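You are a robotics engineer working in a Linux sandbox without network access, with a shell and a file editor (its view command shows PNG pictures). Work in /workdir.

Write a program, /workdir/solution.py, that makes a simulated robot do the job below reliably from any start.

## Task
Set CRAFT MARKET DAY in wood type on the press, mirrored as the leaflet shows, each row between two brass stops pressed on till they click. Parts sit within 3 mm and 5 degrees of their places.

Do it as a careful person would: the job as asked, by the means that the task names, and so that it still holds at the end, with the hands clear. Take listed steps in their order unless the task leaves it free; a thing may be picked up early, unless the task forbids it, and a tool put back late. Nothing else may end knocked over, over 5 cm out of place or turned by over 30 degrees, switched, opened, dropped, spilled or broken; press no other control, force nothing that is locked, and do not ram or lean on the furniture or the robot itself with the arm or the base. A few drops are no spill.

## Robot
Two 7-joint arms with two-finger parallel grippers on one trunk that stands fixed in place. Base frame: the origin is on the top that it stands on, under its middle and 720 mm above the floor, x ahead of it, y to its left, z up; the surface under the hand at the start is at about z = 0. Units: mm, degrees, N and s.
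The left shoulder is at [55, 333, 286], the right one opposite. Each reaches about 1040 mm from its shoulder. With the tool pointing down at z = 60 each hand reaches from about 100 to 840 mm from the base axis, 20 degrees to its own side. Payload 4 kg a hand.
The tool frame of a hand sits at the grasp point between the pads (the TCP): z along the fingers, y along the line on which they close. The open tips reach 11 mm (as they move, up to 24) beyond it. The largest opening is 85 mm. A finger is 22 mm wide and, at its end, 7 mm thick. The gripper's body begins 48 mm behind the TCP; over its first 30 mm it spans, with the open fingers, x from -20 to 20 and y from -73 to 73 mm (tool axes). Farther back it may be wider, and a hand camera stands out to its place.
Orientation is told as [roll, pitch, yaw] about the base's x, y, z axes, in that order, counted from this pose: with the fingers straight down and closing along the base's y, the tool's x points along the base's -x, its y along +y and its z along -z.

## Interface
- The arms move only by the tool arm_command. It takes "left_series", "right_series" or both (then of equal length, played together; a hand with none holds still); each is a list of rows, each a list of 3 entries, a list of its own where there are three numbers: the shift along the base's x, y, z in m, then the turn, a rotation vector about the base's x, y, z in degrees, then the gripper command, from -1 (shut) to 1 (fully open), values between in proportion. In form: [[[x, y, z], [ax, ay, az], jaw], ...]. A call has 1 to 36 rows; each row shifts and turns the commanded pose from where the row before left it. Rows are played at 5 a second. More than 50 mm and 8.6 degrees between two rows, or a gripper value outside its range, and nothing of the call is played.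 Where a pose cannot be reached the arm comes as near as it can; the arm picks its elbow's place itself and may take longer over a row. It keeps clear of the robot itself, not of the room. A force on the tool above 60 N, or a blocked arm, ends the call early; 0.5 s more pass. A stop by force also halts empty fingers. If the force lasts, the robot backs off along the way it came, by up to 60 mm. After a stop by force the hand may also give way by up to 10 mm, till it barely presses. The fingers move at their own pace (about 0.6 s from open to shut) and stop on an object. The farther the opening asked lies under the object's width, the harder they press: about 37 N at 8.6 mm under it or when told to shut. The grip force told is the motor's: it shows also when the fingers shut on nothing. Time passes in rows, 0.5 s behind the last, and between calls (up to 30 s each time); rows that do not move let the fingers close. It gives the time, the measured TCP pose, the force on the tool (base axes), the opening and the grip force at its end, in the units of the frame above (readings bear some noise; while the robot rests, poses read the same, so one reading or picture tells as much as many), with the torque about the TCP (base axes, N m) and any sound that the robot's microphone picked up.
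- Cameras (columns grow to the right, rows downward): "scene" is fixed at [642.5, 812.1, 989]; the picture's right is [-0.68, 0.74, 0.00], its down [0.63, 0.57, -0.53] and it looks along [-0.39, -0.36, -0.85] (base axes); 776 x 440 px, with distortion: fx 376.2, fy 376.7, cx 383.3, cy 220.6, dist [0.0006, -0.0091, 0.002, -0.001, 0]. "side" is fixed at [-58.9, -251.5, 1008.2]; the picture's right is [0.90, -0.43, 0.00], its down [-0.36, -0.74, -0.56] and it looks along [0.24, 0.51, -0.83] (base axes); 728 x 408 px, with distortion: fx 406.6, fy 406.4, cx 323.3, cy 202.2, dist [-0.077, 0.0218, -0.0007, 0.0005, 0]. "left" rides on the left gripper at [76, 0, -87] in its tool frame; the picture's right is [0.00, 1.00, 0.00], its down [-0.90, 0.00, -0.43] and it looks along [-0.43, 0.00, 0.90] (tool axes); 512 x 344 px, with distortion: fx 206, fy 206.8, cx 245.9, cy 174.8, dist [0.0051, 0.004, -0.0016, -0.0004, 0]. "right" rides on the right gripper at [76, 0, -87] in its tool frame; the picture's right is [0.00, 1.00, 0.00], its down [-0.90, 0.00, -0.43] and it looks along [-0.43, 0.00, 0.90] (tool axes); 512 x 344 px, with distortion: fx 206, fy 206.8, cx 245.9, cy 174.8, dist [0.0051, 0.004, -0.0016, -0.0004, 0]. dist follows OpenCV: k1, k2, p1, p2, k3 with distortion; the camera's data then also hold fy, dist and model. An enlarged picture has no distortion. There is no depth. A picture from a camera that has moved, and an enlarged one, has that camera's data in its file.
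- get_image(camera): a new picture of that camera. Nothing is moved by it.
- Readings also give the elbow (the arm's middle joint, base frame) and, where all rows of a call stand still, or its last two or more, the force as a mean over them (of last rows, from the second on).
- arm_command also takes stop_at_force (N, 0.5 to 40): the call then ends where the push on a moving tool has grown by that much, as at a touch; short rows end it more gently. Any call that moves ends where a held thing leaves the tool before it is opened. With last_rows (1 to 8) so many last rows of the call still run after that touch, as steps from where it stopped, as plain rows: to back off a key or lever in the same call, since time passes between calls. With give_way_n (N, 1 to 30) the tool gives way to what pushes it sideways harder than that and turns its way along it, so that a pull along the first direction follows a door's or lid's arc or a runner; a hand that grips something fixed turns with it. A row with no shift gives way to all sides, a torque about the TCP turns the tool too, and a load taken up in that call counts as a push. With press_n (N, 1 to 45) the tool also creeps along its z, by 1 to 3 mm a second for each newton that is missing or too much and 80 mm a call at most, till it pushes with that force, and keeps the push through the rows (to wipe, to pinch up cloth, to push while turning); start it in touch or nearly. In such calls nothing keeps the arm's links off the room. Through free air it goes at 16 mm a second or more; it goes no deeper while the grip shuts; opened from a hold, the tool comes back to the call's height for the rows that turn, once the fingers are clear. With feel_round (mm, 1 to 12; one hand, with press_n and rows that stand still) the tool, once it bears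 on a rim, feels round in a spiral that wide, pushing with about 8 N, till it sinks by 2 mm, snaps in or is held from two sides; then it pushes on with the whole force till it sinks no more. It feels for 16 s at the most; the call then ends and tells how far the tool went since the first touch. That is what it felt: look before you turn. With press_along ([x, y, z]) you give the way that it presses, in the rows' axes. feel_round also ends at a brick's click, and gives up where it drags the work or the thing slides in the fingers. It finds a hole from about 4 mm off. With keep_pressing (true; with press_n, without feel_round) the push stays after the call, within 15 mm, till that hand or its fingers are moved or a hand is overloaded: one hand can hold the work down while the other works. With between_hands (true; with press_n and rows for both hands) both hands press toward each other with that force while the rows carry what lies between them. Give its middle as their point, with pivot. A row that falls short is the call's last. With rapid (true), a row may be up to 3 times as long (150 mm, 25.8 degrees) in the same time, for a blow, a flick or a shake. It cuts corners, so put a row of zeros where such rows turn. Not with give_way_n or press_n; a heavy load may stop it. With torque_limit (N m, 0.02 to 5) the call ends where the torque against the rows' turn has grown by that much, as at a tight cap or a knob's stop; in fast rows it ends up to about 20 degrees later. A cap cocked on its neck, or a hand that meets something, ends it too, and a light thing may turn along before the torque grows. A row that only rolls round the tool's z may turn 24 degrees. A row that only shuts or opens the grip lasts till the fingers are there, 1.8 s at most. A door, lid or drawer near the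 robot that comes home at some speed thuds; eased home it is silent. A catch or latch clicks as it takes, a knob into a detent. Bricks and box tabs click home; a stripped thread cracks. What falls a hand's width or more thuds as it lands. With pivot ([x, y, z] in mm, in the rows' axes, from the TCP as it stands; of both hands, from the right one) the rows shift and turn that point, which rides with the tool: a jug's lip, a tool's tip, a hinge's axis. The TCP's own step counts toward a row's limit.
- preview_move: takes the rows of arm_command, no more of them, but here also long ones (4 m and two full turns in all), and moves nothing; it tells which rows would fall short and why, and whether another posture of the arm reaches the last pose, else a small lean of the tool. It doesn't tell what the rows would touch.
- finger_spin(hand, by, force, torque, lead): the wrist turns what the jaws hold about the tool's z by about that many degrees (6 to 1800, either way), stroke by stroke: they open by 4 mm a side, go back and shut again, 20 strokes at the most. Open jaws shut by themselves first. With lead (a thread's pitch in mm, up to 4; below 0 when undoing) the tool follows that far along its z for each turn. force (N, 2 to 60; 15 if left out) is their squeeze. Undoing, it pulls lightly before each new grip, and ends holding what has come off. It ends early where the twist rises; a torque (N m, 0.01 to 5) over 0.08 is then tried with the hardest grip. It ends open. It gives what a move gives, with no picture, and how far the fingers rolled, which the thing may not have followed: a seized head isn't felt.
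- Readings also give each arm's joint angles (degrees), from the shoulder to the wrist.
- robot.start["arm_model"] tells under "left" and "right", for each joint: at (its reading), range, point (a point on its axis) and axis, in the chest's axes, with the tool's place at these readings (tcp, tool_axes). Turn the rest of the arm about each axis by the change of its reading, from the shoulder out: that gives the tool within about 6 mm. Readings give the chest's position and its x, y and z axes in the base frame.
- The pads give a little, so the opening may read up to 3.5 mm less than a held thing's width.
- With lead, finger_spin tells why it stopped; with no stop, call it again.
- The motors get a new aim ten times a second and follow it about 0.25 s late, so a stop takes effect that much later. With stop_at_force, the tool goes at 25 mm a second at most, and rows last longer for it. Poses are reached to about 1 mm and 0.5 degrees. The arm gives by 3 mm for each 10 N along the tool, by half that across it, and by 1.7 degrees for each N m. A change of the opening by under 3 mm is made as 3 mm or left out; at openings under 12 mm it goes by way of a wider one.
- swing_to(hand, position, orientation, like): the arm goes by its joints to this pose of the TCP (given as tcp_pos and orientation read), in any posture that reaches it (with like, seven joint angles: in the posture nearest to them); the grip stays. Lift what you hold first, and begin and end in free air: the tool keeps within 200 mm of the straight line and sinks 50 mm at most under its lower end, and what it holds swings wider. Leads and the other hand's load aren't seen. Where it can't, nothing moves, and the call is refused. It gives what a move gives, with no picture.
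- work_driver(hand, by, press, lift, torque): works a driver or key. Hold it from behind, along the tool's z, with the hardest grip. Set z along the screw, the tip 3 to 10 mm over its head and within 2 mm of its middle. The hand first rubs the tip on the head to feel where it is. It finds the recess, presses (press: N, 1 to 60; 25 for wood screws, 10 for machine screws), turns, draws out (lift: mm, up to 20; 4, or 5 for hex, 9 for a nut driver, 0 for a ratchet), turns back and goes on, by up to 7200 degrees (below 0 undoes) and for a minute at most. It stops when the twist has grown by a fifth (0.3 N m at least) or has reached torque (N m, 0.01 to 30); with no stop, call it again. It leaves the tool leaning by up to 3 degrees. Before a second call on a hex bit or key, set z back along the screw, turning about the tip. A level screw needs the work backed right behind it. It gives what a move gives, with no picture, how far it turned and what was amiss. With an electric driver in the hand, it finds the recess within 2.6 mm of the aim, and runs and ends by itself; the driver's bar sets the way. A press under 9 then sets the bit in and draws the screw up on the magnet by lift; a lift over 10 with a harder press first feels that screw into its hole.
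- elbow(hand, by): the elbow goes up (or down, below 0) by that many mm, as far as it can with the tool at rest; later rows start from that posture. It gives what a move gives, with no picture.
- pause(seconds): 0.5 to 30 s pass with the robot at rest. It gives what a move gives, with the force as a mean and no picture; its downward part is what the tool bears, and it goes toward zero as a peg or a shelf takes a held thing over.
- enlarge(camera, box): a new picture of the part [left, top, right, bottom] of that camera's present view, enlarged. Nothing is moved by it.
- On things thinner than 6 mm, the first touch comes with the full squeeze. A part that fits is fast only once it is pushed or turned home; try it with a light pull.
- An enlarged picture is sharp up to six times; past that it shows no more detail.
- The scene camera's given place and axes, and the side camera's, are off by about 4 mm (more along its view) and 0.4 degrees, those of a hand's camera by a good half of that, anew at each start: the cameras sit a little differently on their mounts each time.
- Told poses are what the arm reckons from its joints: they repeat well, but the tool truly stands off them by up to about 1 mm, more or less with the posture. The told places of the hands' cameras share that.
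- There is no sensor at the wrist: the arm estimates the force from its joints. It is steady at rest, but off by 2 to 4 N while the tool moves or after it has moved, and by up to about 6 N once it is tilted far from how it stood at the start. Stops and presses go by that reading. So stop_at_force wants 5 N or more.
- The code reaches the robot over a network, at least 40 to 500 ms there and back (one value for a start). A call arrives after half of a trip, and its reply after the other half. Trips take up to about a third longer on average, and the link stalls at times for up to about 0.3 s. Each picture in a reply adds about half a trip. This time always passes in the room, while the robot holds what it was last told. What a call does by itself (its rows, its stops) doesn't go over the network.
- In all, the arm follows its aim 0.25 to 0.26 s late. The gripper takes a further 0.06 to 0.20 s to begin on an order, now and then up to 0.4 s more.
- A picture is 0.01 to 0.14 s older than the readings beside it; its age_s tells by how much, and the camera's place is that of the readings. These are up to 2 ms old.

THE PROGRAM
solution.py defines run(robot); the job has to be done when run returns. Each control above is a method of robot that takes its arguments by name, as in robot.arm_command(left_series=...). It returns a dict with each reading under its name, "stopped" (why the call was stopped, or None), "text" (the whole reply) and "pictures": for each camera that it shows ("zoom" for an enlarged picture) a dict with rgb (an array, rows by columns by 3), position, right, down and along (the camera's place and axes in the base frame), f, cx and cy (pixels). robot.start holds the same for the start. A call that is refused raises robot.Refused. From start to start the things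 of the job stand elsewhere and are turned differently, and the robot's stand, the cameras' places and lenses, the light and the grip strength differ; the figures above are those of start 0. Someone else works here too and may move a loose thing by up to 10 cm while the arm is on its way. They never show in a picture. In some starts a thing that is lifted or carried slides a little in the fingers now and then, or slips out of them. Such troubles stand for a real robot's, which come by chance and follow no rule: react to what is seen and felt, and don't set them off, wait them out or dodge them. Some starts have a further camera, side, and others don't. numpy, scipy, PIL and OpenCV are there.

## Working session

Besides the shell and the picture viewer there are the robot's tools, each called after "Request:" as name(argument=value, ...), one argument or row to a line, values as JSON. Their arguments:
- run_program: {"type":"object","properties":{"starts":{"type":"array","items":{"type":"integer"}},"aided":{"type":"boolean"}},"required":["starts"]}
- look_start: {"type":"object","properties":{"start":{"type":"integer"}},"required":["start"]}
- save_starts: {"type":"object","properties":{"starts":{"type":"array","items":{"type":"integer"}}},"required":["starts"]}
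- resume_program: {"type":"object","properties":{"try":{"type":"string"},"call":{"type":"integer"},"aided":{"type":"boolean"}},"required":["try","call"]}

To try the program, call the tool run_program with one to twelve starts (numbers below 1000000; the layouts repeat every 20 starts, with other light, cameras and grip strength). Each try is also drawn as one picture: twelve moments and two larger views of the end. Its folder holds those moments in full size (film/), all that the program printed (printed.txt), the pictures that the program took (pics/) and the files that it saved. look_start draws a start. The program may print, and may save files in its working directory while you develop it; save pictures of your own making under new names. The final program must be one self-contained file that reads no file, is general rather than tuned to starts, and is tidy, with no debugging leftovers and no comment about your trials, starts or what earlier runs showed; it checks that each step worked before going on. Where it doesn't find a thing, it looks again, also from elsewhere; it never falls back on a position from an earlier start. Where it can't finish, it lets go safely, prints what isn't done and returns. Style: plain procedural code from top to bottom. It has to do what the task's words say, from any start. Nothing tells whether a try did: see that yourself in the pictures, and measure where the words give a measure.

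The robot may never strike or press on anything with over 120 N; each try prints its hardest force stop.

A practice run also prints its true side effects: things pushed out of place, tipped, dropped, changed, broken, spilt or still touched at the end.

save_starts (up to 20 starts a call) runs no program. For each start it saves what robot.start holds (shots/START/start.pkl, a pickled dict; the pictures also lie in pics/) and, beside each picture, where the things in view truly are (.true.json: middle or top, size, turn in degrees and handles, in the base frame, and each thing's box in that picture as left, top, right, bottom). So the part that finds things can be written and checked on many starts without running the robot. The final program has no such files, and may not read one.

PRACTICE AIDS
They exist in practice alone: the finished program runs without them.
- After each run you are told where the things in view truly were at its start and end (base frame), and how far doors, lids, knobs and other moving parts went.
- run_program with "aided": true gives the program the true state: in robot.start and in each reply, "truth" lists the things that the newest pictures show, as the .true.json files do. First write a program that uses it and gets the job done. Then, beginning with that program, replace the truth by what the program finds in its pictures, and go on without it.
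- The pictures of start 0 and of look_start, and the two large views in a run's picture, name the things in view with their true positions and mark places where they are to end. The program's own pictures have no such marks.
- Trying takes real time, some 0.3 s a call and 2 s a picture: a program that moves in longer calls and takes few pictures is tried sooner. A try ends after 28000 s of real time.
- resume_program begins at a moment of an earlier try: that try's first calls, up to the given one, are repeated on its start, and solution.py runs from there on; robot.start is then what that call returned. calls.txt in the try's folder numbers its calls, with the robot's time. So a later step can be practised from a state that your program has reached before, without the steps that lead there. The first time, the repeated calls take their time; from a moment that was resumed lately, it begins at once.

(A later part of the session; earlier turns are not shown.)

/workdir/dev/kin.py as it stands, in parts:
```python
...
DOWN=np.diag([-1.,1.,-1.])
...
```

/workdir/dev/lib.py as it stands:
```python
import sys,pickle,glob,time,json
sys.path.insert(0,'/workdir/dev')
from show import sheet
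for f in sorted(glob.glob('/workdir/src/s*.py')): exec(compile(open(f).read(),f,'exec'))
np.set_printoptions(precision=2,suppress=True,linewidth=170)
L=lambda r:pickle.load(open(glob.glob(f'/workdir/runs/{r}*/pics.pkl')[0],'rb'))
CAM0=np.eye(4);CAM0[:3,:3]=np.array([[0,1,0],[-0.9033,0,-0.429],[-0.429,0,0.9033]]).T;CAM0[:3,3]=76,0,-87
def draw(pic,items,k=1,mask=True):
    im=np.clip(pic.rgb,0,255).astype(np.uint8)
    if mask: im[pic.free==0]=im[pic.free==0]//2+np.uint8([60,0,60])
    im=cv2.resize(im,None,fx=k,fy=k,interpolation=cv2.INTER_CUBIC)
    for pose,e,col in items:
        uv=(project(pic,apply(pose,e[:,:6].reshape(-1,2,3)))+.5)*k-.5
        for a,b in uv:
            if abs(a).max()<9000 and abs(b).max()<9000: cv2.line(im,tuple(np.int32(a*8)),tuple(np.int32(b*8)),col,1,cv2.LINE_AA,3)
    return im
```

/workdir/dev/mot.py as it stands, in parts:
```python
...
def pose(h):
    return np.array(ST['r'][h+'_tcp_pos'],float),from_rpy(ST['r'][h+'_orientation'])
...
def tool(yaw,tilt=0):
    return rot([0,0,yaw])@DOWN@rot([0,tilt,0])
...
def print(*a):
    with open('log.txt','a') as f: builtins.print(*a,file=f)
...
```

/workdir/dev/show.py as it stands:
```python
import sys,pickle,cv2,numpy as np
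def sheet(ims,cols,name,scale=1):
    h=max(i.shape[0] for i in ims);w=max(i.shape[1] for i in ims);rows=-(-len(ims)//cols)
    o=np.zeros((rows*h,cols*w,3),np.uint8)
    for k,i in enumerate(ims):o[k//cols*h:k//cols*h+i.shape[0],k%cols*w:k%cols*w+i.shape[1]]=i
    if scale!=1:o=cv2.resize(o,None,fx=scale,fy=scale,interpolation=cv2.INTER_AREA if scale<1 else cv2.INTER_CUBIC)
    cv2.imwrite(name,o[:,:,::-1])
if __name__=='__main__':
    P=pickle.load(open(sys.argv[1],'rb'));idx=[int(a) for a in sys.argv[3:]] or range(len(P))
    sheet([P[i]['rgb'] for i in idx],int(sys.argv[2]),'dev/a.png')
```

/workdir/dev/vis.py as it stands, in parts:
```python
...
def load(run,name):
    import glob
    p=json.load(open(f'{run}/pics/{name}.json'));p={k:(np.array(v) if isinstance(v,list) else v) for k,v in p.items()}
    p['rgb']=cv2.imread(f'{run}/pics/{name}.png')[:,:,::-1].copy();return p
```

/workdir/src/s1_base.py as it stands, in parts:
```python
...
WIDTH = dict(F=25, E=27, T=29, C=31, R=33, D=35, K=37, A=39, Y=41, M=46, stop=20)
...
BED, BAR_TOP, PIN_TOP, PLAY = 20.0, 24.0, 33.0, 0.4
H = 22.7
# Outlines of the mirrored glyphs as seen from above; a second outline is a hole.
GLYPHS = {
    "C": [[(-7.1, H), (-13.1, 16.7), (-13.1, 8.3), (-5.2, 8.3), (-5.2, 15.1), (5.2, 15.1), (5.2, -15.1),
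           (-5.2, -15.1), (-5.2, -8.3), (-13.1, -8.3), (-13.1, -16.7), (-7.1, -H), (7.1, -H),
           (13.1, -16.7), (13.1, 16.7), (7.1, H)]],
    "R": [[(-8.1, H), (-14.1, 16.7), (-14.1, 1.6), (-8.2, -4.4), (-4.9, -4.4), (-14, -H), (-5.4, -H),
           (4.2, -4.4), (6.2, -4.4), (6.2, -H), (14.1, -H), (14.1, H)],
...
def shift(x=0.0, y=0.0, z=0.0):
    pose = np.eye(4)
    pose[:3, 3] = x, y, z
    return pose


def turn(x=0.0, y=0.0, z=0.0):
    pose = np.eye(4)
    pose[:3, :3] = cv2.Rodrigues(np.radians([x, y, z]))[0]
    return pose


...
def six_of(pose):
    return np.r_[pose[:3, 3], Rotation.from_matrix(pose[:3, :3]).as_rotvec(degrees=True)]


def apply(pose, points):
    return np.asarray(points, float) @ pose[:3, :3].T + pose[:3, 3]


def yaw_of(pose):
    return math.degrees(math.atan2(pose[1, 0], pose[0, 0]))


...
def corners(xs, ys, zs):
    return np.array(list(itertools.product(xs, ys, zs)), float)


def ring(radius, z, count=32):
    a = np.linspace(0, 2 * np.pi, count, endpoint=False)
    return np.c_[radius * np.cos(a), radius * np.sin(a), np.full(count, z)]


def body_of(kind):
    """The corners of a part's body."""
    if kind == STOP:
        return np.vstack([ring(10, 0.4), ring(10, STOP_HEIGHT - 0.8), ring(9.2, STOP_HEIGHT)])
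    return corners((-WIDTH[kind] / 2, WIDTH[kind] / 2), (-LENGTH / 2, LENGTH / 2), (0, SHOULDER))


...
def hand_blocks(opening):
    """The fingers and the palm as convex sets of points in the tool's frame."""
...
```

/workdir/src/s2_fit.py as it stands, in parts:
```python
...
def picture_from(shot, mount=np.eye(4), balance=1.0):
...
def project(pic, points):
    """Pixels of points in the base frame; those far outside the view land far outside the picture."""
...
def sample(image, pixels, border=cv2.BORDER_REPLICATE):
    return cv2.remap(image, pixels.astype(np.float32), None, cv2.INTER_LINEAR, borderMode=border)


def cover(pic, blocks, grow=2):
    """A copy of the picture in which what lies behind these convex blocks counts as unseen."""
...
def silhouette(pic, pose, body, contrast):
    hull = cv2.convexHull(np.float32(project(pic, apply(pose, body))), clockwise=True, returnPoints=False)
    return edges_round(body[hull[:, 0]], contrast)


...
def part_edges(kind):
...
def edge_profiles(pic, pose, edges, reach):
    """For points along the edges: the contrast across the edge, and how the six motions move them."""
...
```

View /workdir/dev/a.png

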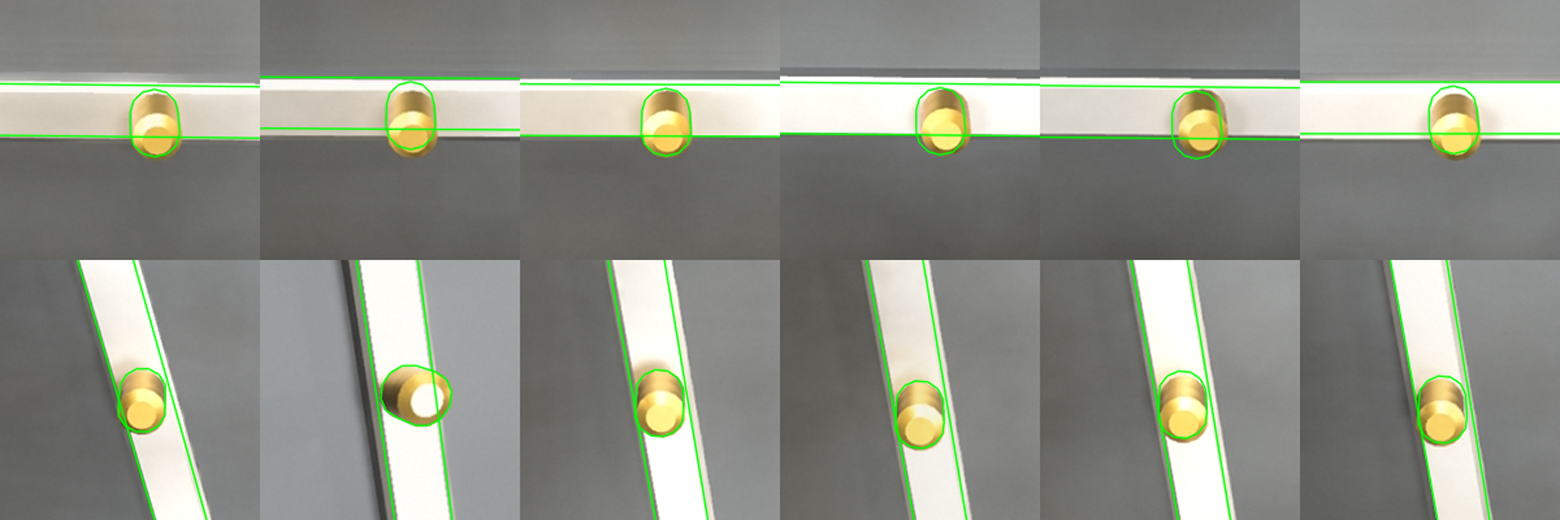

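```bash
cd /workdir; cat > dev/f3.py <<'E'
exec(open('/workdir/dev/lib.py').read())
m,p,m5,p5=pickle.load(open('/workdir/dev/cal.pkl','rb'))
P=L('007');P8=L('008');P5=L('005');ims=[]
def hand(pic,mount,w): return cover(pic,[apply(pic.told@inv(CAM0),b) for b in hand_blocks(w)],1)
tr=json.load(open(glob.glob('/workdir/shots/18/pics/*scene*.true.json')[0]))
print(str(tr)[:600])
for i,w,z in ((9,66,0),(11,50.8,None),(12,50.8,None)):
    pic=picture_from(P[i],m);tool=pic.told@inv(CAM0);pic=hand(pic,m,w)
    if z==0:
        T0=shift(tool[0,3],tool[1,3],0)@turn(z=yaw_of(tool)+180);rel=None
        best=max((fit(pic,T0@turn(z=a),part_edges('Y'),(5,5,3,1,1,3),[(0,6,1),(1,6,1),(2,4,2),(5,4,2)]) for a in (0,180)),key=lambda r:r[1]);T,q=best;rel=inv(tool)@T
    else: T,q=fit(pic,tool@rel,part_edges('Y'),(5,2,5,1,5,1),[(0,6,1),(1,2,1),(2,6,1),(4,4,2)])
    print(i,six_of(T),six_of(inv(tool@DOWN)@T),round(q,2));ims.append(draw(pic,[(T,part_edges('Y')(pic,T),(0,255,0))]))
for i,w in ((1,42),(2,20),(3,20),(4,20)):
    pic=picture_from(P8[i],m);tool=pic.told@inv(CAM0);pic=hand(pic,m,w)
    T0=shift(tool[0,3],tool[1,3],0)@turn(z=yaw_of(tool)) if i==1 else tool@rel
    T,q=fit(pic,T0,part_edges(STOP),(5,5,5,1,3,.01),[(0,6,.5),(1,3,.5),(2,6,1)]);rel=inv(tool)@T
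    print(i,six_of(T),six_of(inv(tool@DOWN)@T),round(q,2));ims.append(draw(pic,[(T,part_edges(STOP)(pic,T),(0,255,0))]))
pic=picture_from(P5[10],m5);c=pic.pose[:3,3];T,q=fit(pic,shift(c[0],c[1],0),part_edges(STOP),(5,5,5,1,3,.01),[(0,6,.5),(1,6,.5),(2,6,1)]);print(six_of(T),q);ims.append(draw(pic,[(T,part_edges(STOP)(pic,T),(0,255,0))]))
pic=picture_from(P5[5],m5);c=pic.pose[:3,3];T,q=max((fit(pic,shift(c[0],c[1],0)@turn(z=a),part_edges('R'),(5,5,5,1,1,5),[(0,4,1),(1,4,1),(5,5,2.5)]) for a in range(0,360,10)),key=lambda r:r[1]);print(six_of(T),q);ims.append(draw(pic,[(T,part_edges('R')(pic,T),(0,255,0))]))
sheet(ims,3,'/workdir/dev/a.png')
E
python3 dev/f3.py
```

```text
{'time_s': 0.0, 'things': [{'name': 'wooden letter c', 'centre': [817.0, 111.0, 12.0], 'size': [31.0, 51.0, 23.0], 'yaw': 161.0, 'tilt': 0, 'foot_top_z': [0.0, 23.0], 'box': [387, 349, 416, 377]}, {'name': 'wooden letter r', 'centre': [-55.0, -101.0, 12.0], 'size': [33.0, 51.0, 23.0], 'yaw': -163.0, 'tilt': 0, 'foot_top_z': [0.0, 23.0], 'box': [357, 109, 366, 120]}, {'name': 'wooden letter a', 'centre': [582.0, 19.0, 12.0], 'size': [39.0, 51.0, 23.0], 'yaw': 176.0, 'tilt': 0, 'foot_top_z': [0.0, 23.0], 'box': [358, 256, 382, 277]}, {'name': 'wooden letter f', 'centre': [-123.0, 12.0, 12.0], 's
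9 [633.05 214.54  -1.53   0.74   0.07 165.47] [ -1.13  -0.39 -27.53   1.25  -0.3  179.57] 0.79
11 [632.38 214.42  54.08   1.48  -0.86 165.8 ] [ -1.03   0.19 -27.09   1.89  -0.48 179.92] 0.58
12 [387.99  80.89  40.22  -0.14  -0.99   0.18] [ -0.77   0.13 -27.26   1.77  -0.26 179.92] 0.65
1 [459.13 186.96  -0.42   0.02   0.22   0.11] [  6.82  -1.55 -25.79  -0.39  -0.02 180.  ] 0.81
2 [459.25 185.7    0.29   0.12   0.91   0.11] [  6.79   0.08 -26.41  -1.55   0.16 179.99] 0.76
3 [275.52  80.86  39.04   0.17   1.97   0.24] [  7.02   0.04 -26.51  -2.5    0.39 179.98] 0.73
4 [275.75  80.59  34.06   0.26   0.58   0.23] [  6.99   0.02 -26.6   -0.3    0.52 179.99] 0.69
[211.08  92.69   1.08  -0.07  -0.1    0.  ] 1.0
[ 306.17 -112.61    0.44   -0.41    1.15  -39.64] 0.6585956416464891
```

View /workdir/dev/a.png

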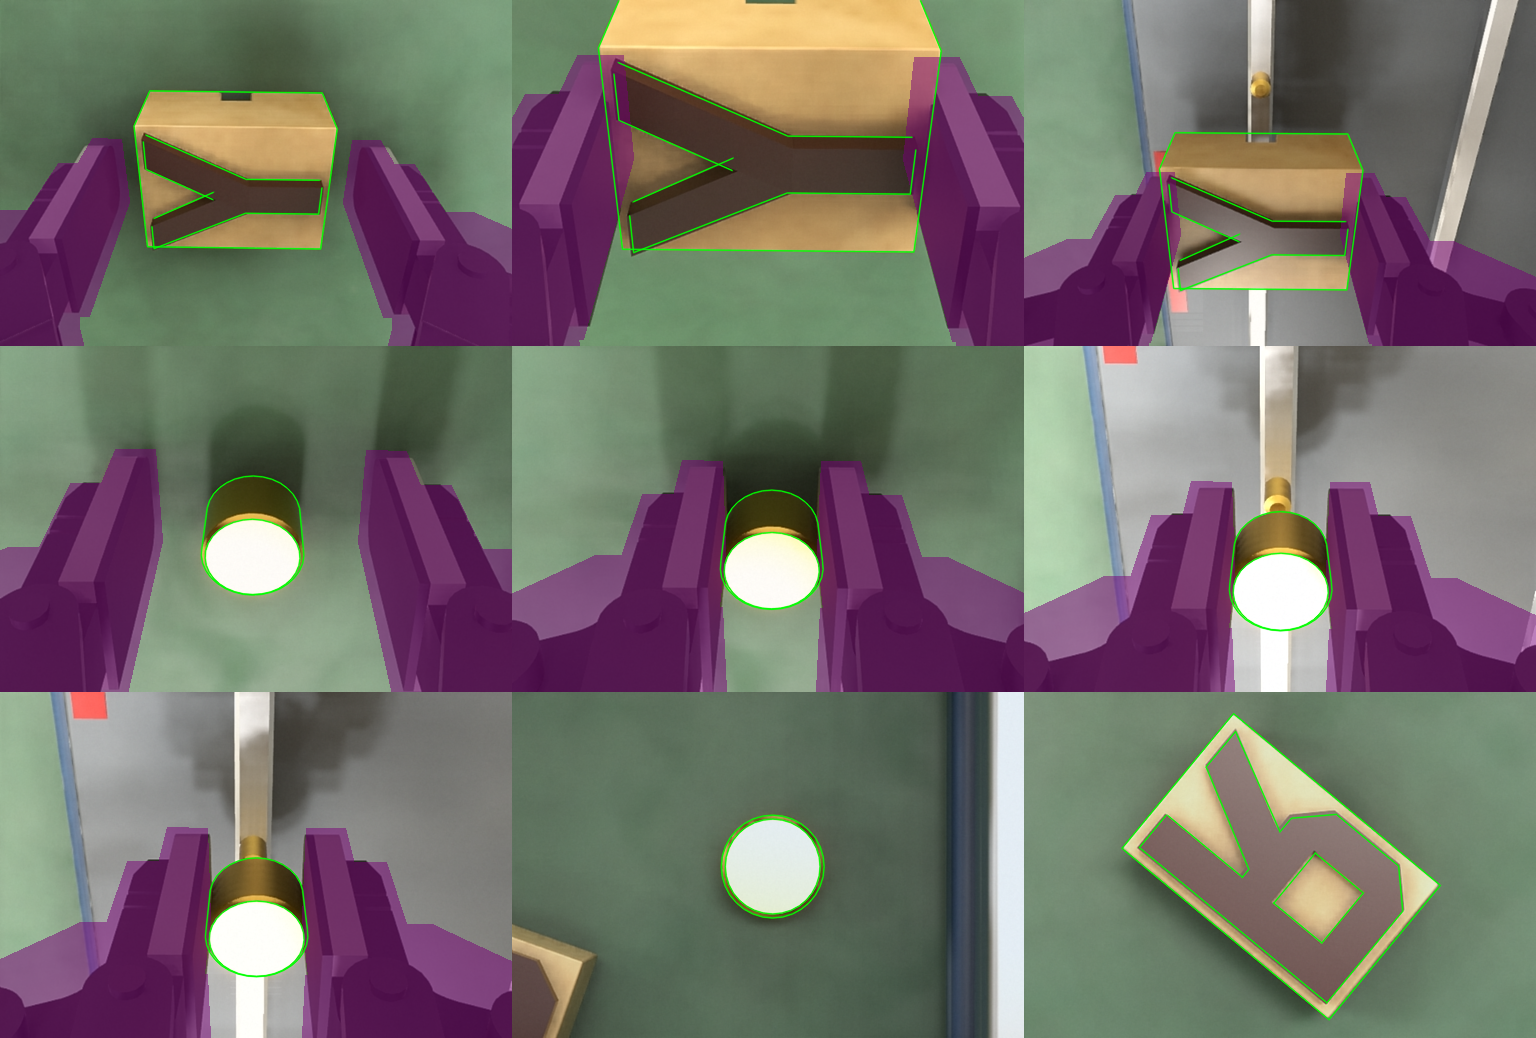

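```bash
cd /workdir; cat > dev/f4.py <<'E'
exec(open('/workdir/dev/lib.py').read())
m,p,m5,p5=pickle.load(open('/workdir/dev/cal.pkl','rb'))
P5=L('005')
def misses(pic,T,e):
    out=[]
    for r in e:
        d=r[3:6]-r[:3];n=norm(d)
        rr=r.copy();rr[:3]+=d*min(.3,1/n);rr[3:6]-=d*min(.3,1/n)
        f=edge_profiles(pic,T,np.repeat(rr[None],8,0),8)
        dr=f[0].mean(0);b=np.clip(dr.argmax(),1,len(dr)-2);o=(b-16)/2+.25*(dr[b+1]-dr[b-1])/(2*dr[b]-dr[b+1]-dr[b-1])
        out.append(o*apply(inv(pic.pose),apply(T,r[:3]))[2]/pic.focal[0])
    return np.array(out)
ims=[]
for i,k in enumerate('CATKYRFMED'):
    pic=picture_from(P5[i],m5 if i>4 else np.eye(4));c=pic.pose[:3,3]
    T,q=max((fit(pic,shift(c[0],c[1],0)@turn(z=a),part_edges(k),(5,5,5,.2,.2,5),[(0,4,1),(1,4,1),(5,5,2.5)]) for a in range(0,360,10)),key=lambda r:r[1])
    T,q2=fit(pic,T,lambda pic,T:silhouette(pic,T,body_of(k),WARM),(5,5,5,.1,.1,5))
    e=part_edges(k)(pic,T);ms=misses(pic,T,e);n=len(e)-sum(map(len,GLYPHS[k]))
    print(k,six_of(T)[2:5],round(q,2),round(q2,2),'hull',ms[:n],'glyph',ms[n:])
    r=rectified=None
    u,v=np.meshgrid(np.arange(-26,26,1/6)+1/12,np.arange(28,-28,-1/6)-1/12);im=sample(pic.rgb,project(pic,apply(T,np.stack([u,v,u*0+TYPE_HEIGHT],-1)))).clip(0,255).astype(np.uint8)
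    for o in GLYPHS[k]: cv2.polylines(im,[np.int32(((np.array(o)*[1,-1]+[26,28])*6-.5)*8)],True,(0,255,0),1,cv2.LINE_AA,3)
    ims.append(im)
sheet(ims,5,'/workdir/dev/a.png')
E
python3 dev/f4.py
```

```text
C [ 2.85 -0.02  0.02] 0.62 1.0 hull [-0.02  0.02 -0.02  0.02] glyph [ 0.54  0.43 -0.03 -0.17 -0.31 -0.16 -0.29 -0.18  0.02  0.42  0.49  0.29  0.51  0.41  0.49  0.31]
A [ 2.78 -0.01 -0.01] 0.63 1.0 hull [ 0.02 -0.02  0.02 -0.02] glyph [ 0.38  0.28  0.01  0.2   0.07  0.31  0.38  0.31 -0.19 -0.57 -0.2 ]
T [ 2.61 -0.02  0.04] 0.92 1.0 hull [-0.03  0.03 -0.04  0.03] glyph [ 0.31  0.53 -0.13  0.15  0.31  0.11 -0.15  0.49]
K [ 3.05 -0.03  0.02] 0.7 1.0 hull [-0.02  0.02 -0.04  0.02] glyph [ 0.15  0.23  0.25 -0.26  0.01 -0.21  0.27  0.41  0.31 -0.21  0.18  0.02  0.33]
Y [ 2.53 -0.03  0.01] 0.73 0.98 hull [-0.01  0.01 -0.03  0.02] glyph [ 0.34 -0.1  -0.14  0.32  0.3  -0.04  0.25 -0.06  0.27]
R [-0.19  0.    0.06] 0.64 0.99 hull [ 0.03 -0.03  0.04 -0.07] glyph [ 0.43  0.38  0.6   0.5   0.01  0.26  0.01  0.5  -0.18  0.21  0.41  0.27 -0.17 -0.26 -0.26 -0.31]
F [0.89 0.   0.02] 0.69 0.89 hull [ 0.   -0.    0.   -0.16] glyph [ 0.4  -0.34 -0.04  0.24  0.36 -0.05 -0.05 -0.01  0.39  0.31]
M [-0.45 -0.04  0.04] 0.64 1.0 hull [ 0.02 -0.01  0.02 -0.01] glyph [ 0.4   0.35 -0.26 -0.05  0.34 -0.06 -0.29  0.36  0.38  0.27 -0.14 -0.11  0.28]
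E [ 0.25  0.03 -0.02] 0.72 0.97 hull [ 0.03 -0.02  0.03 -0.11] glyph [ 0.33 -0.3  -0.05  0.21  0.32  0.05 -0.03 -0.22  0.34  0.18  0.41  0.33]
D [-0.39  0.01 -0.  ] 0.66 0.99 hull [ 0.   -0.    0.01 -0.02] glyph [ 0.45  0.38  0.39  0.24  0.38  0.31 -0.32 -0.17 -0.25 -0.2 ]
```

View /workdir/dev/a.png

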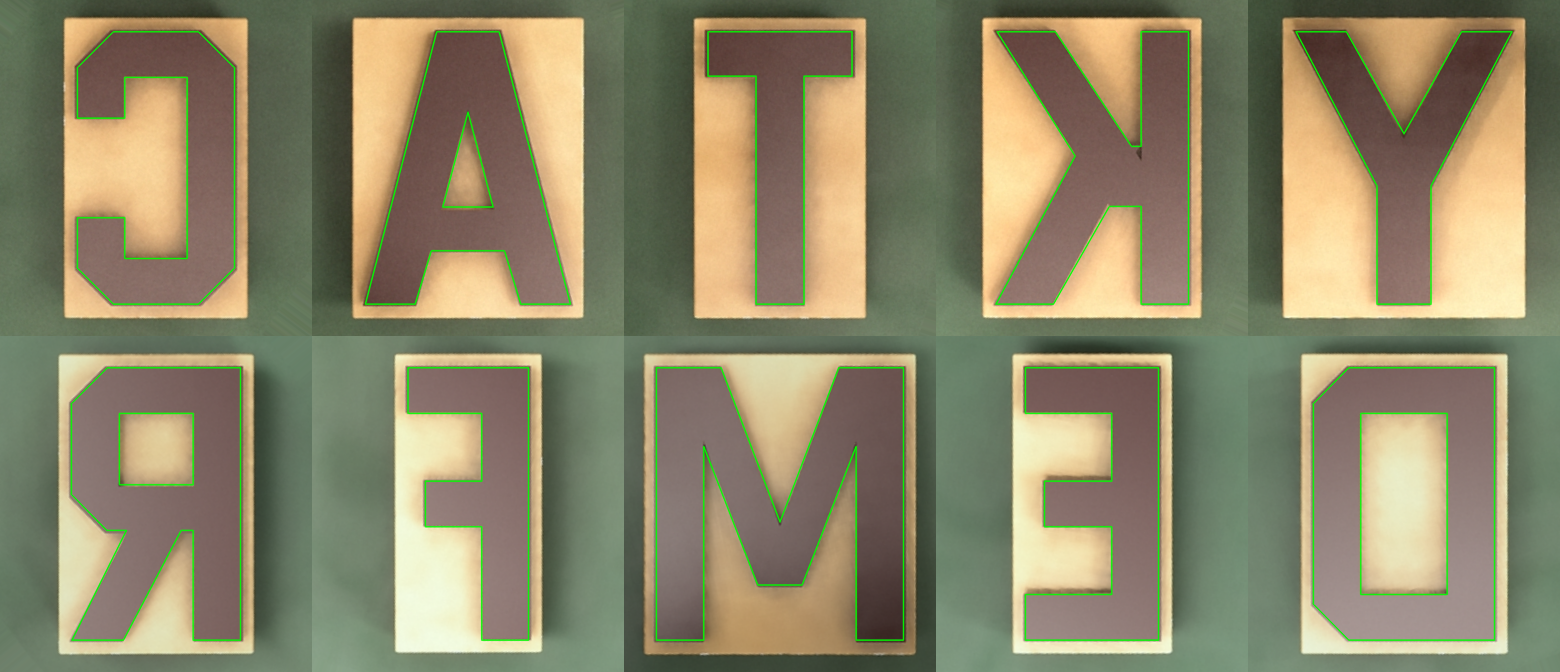

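```bash
cd /workdir; python3 - <<'E'
import re,textwrap
exec(open('dev/lib.py').read())
out='GLYPHS = {\n'
for k,os_ in GLYPHS.items():
    su=(WIDTH[k]-4)/2/max(abs(p[0]) for p in os_[0])
    def f(v):
        v=round(v,1);return str(int(v)) if v==int(v) else str(v)
    parts=[]
    for o in os_:
        s='['+', '.join(f'({f(u*su)},~{f(v*23/22.7 if abs(v)!=15.1 else np.sign(v)*15.2)})' for u,v in o)+']'
        parts.append(textwrap.fill(s,100,subsequent_indent=' '*11).replace('~',' '))
    out+=f'    "{k}": ['+(',\n'+' '*10).join(parts)+'],\n'
out+='}\n'
s=open('src/s1_base.py').read()
s=re.sub(r'GLYPHS = \{.*?\n\}\n',lambda m:out,s,flags=re.S).replace('H = 22.7\n','')
open('src/s1_base.py','w').write(s);print(out)
E
cat > dev/f5.py <<'E'
exec(open('/workdir/dev/lib.py').read())
P=L('009');tool=shift(230.5,334.8,70.1)@turn(z=90)@DOWN@turn(y=50)
BL=hand_blocks(56.4)+[corners((64,88),(-22,22),(-112,-84)),corners((-62,-35),(-26,26),(-140,-95)),corners((30,78),(-46,46),(-185,-150)),np.vstack([ring(44,-100),ring(44,-310)])]
ims=[]
for s in P[:2]:
    pic=picture_from(s)
    if s['cam']=='side': pic.centre=pic.centre+np.array([0,0])
    ims.append(draw(pic,[(tool,silhouette(pic,tool,b,0),(0,255,0) if i<12 else (255,0,0)) for i,b in enumerate(BL)]+[(np.eye(4),silhouette(pic,np.eye(4),np.vstack([ring(46,0),ring(46,150)])+(60,330,0),0),(0,0,255))],2)[100:,300:1400])
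sheet(ims,1,'/workdir/dev/a.png')
E
python3 dev/f5.py
```

```text
GLYPHS = {
    "C": [[(-7.3, 23), (-13.5, 16.9), (-13.5, 8.4), (-5.4, 8.4), (-5.4, 15.2), (5.4, 15.2), (5.4, -15.2),
           (-5.4, -15.2), (-5.4, -8.4), (-13.5, -8.4), (-13.5, -16.9), (-7.3, -23), (7.3, -23),
           (13.5, -16.9), (13.5, 16.9), (7.3, 23)]],
    "R": [[(-8.3, 23), (-14.5, 16.9), (-14.5, 1.6), (-8.4, -4.5), (-5, -4.5), (-14.4, -23), (-5.6, -23),
           (4.3, -4.5), (6.4, -4.5), (6.4, -23), (14.5, -23), (14.5, 23)],
          [(6.4, 15.2), (6.4, 3.2), (-6.3, 3.2), (-6.3, 15.2)]],
    "A": [[(-5.3, 23), (-17.5, -23), (-9, -23), (-6.2, -14), (6.2, -14), (9, -23), (17.5, -23), (5.3, 23)],
          [(0, 9.4), (4.3, -6.6), (-4.3, -6.6)]],
    "F": [[(-10.4, 23), (-10.4, 15.2), (2.4, 15.2), (2.4, 3.9), (-7.4, 3.9), (-7.4, -3.9), (2.4, -3.9),
           (2.4, -23), (10.5, -23), (10.5, 23)]],
    "T": [[(12.5, 23), (-12.5, 23), (-12.5, 15.5), (-4.2, 15.5), (-4.2, -23), (4.2, -23), (4.2, 15.5),
           (12.5, 15.5)]],
    "M": [[(-21, 23), (-21, -23), (-12.9, -23), (-12.9, 9.7), (-3.8, -13.7), (3.8, -13.7), (12.9, 9.7),
           (12.9, -23), (21, -23), (21, 23), (10, 23), (0, -3), (-10, 23)]],
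    "K": [[(-16.2, 23), (-2.9, 2), (-16.4, -23), (-6.6, -23), (3, -6.5), (8.4, -6.5), (8.4, -23), (16.5, -23),
           (16.5, 23), (8.4, 23), (8.4, 3.6), (6.8, 3.6), (-6.3, 23)]],
    "E": [[(-11.5, 23), (-11.5, 15.2), (3.4, 15.2), (3.4, 3.9), (-8.2, 3.9), (-8.2, -3.9), (3.4, -3.9),
           (3.4, -15.2), (-11.5, -15.2), (-11.5, -23), (11.5, -23), (11.5, 23)]],
    "D": [[(-9.4, 23), (-15.5, 16.9), (-15.5, -16.9), (-9.4, -23), (15.5, -23), (15.5, 23)],
          [(-7.4, 15.2), (7.4, 15.2), (7.4, -15.2), (-7.4, -15.2)]],
    "Y": [[(18.5, 23), (9.9, 23), (0, 5.8), (-9.9, 23), (-18.5, 23), (-4.6, -3), (-4.6, -23), (4.6, -23),
           (4.6, -3)]],
}
```

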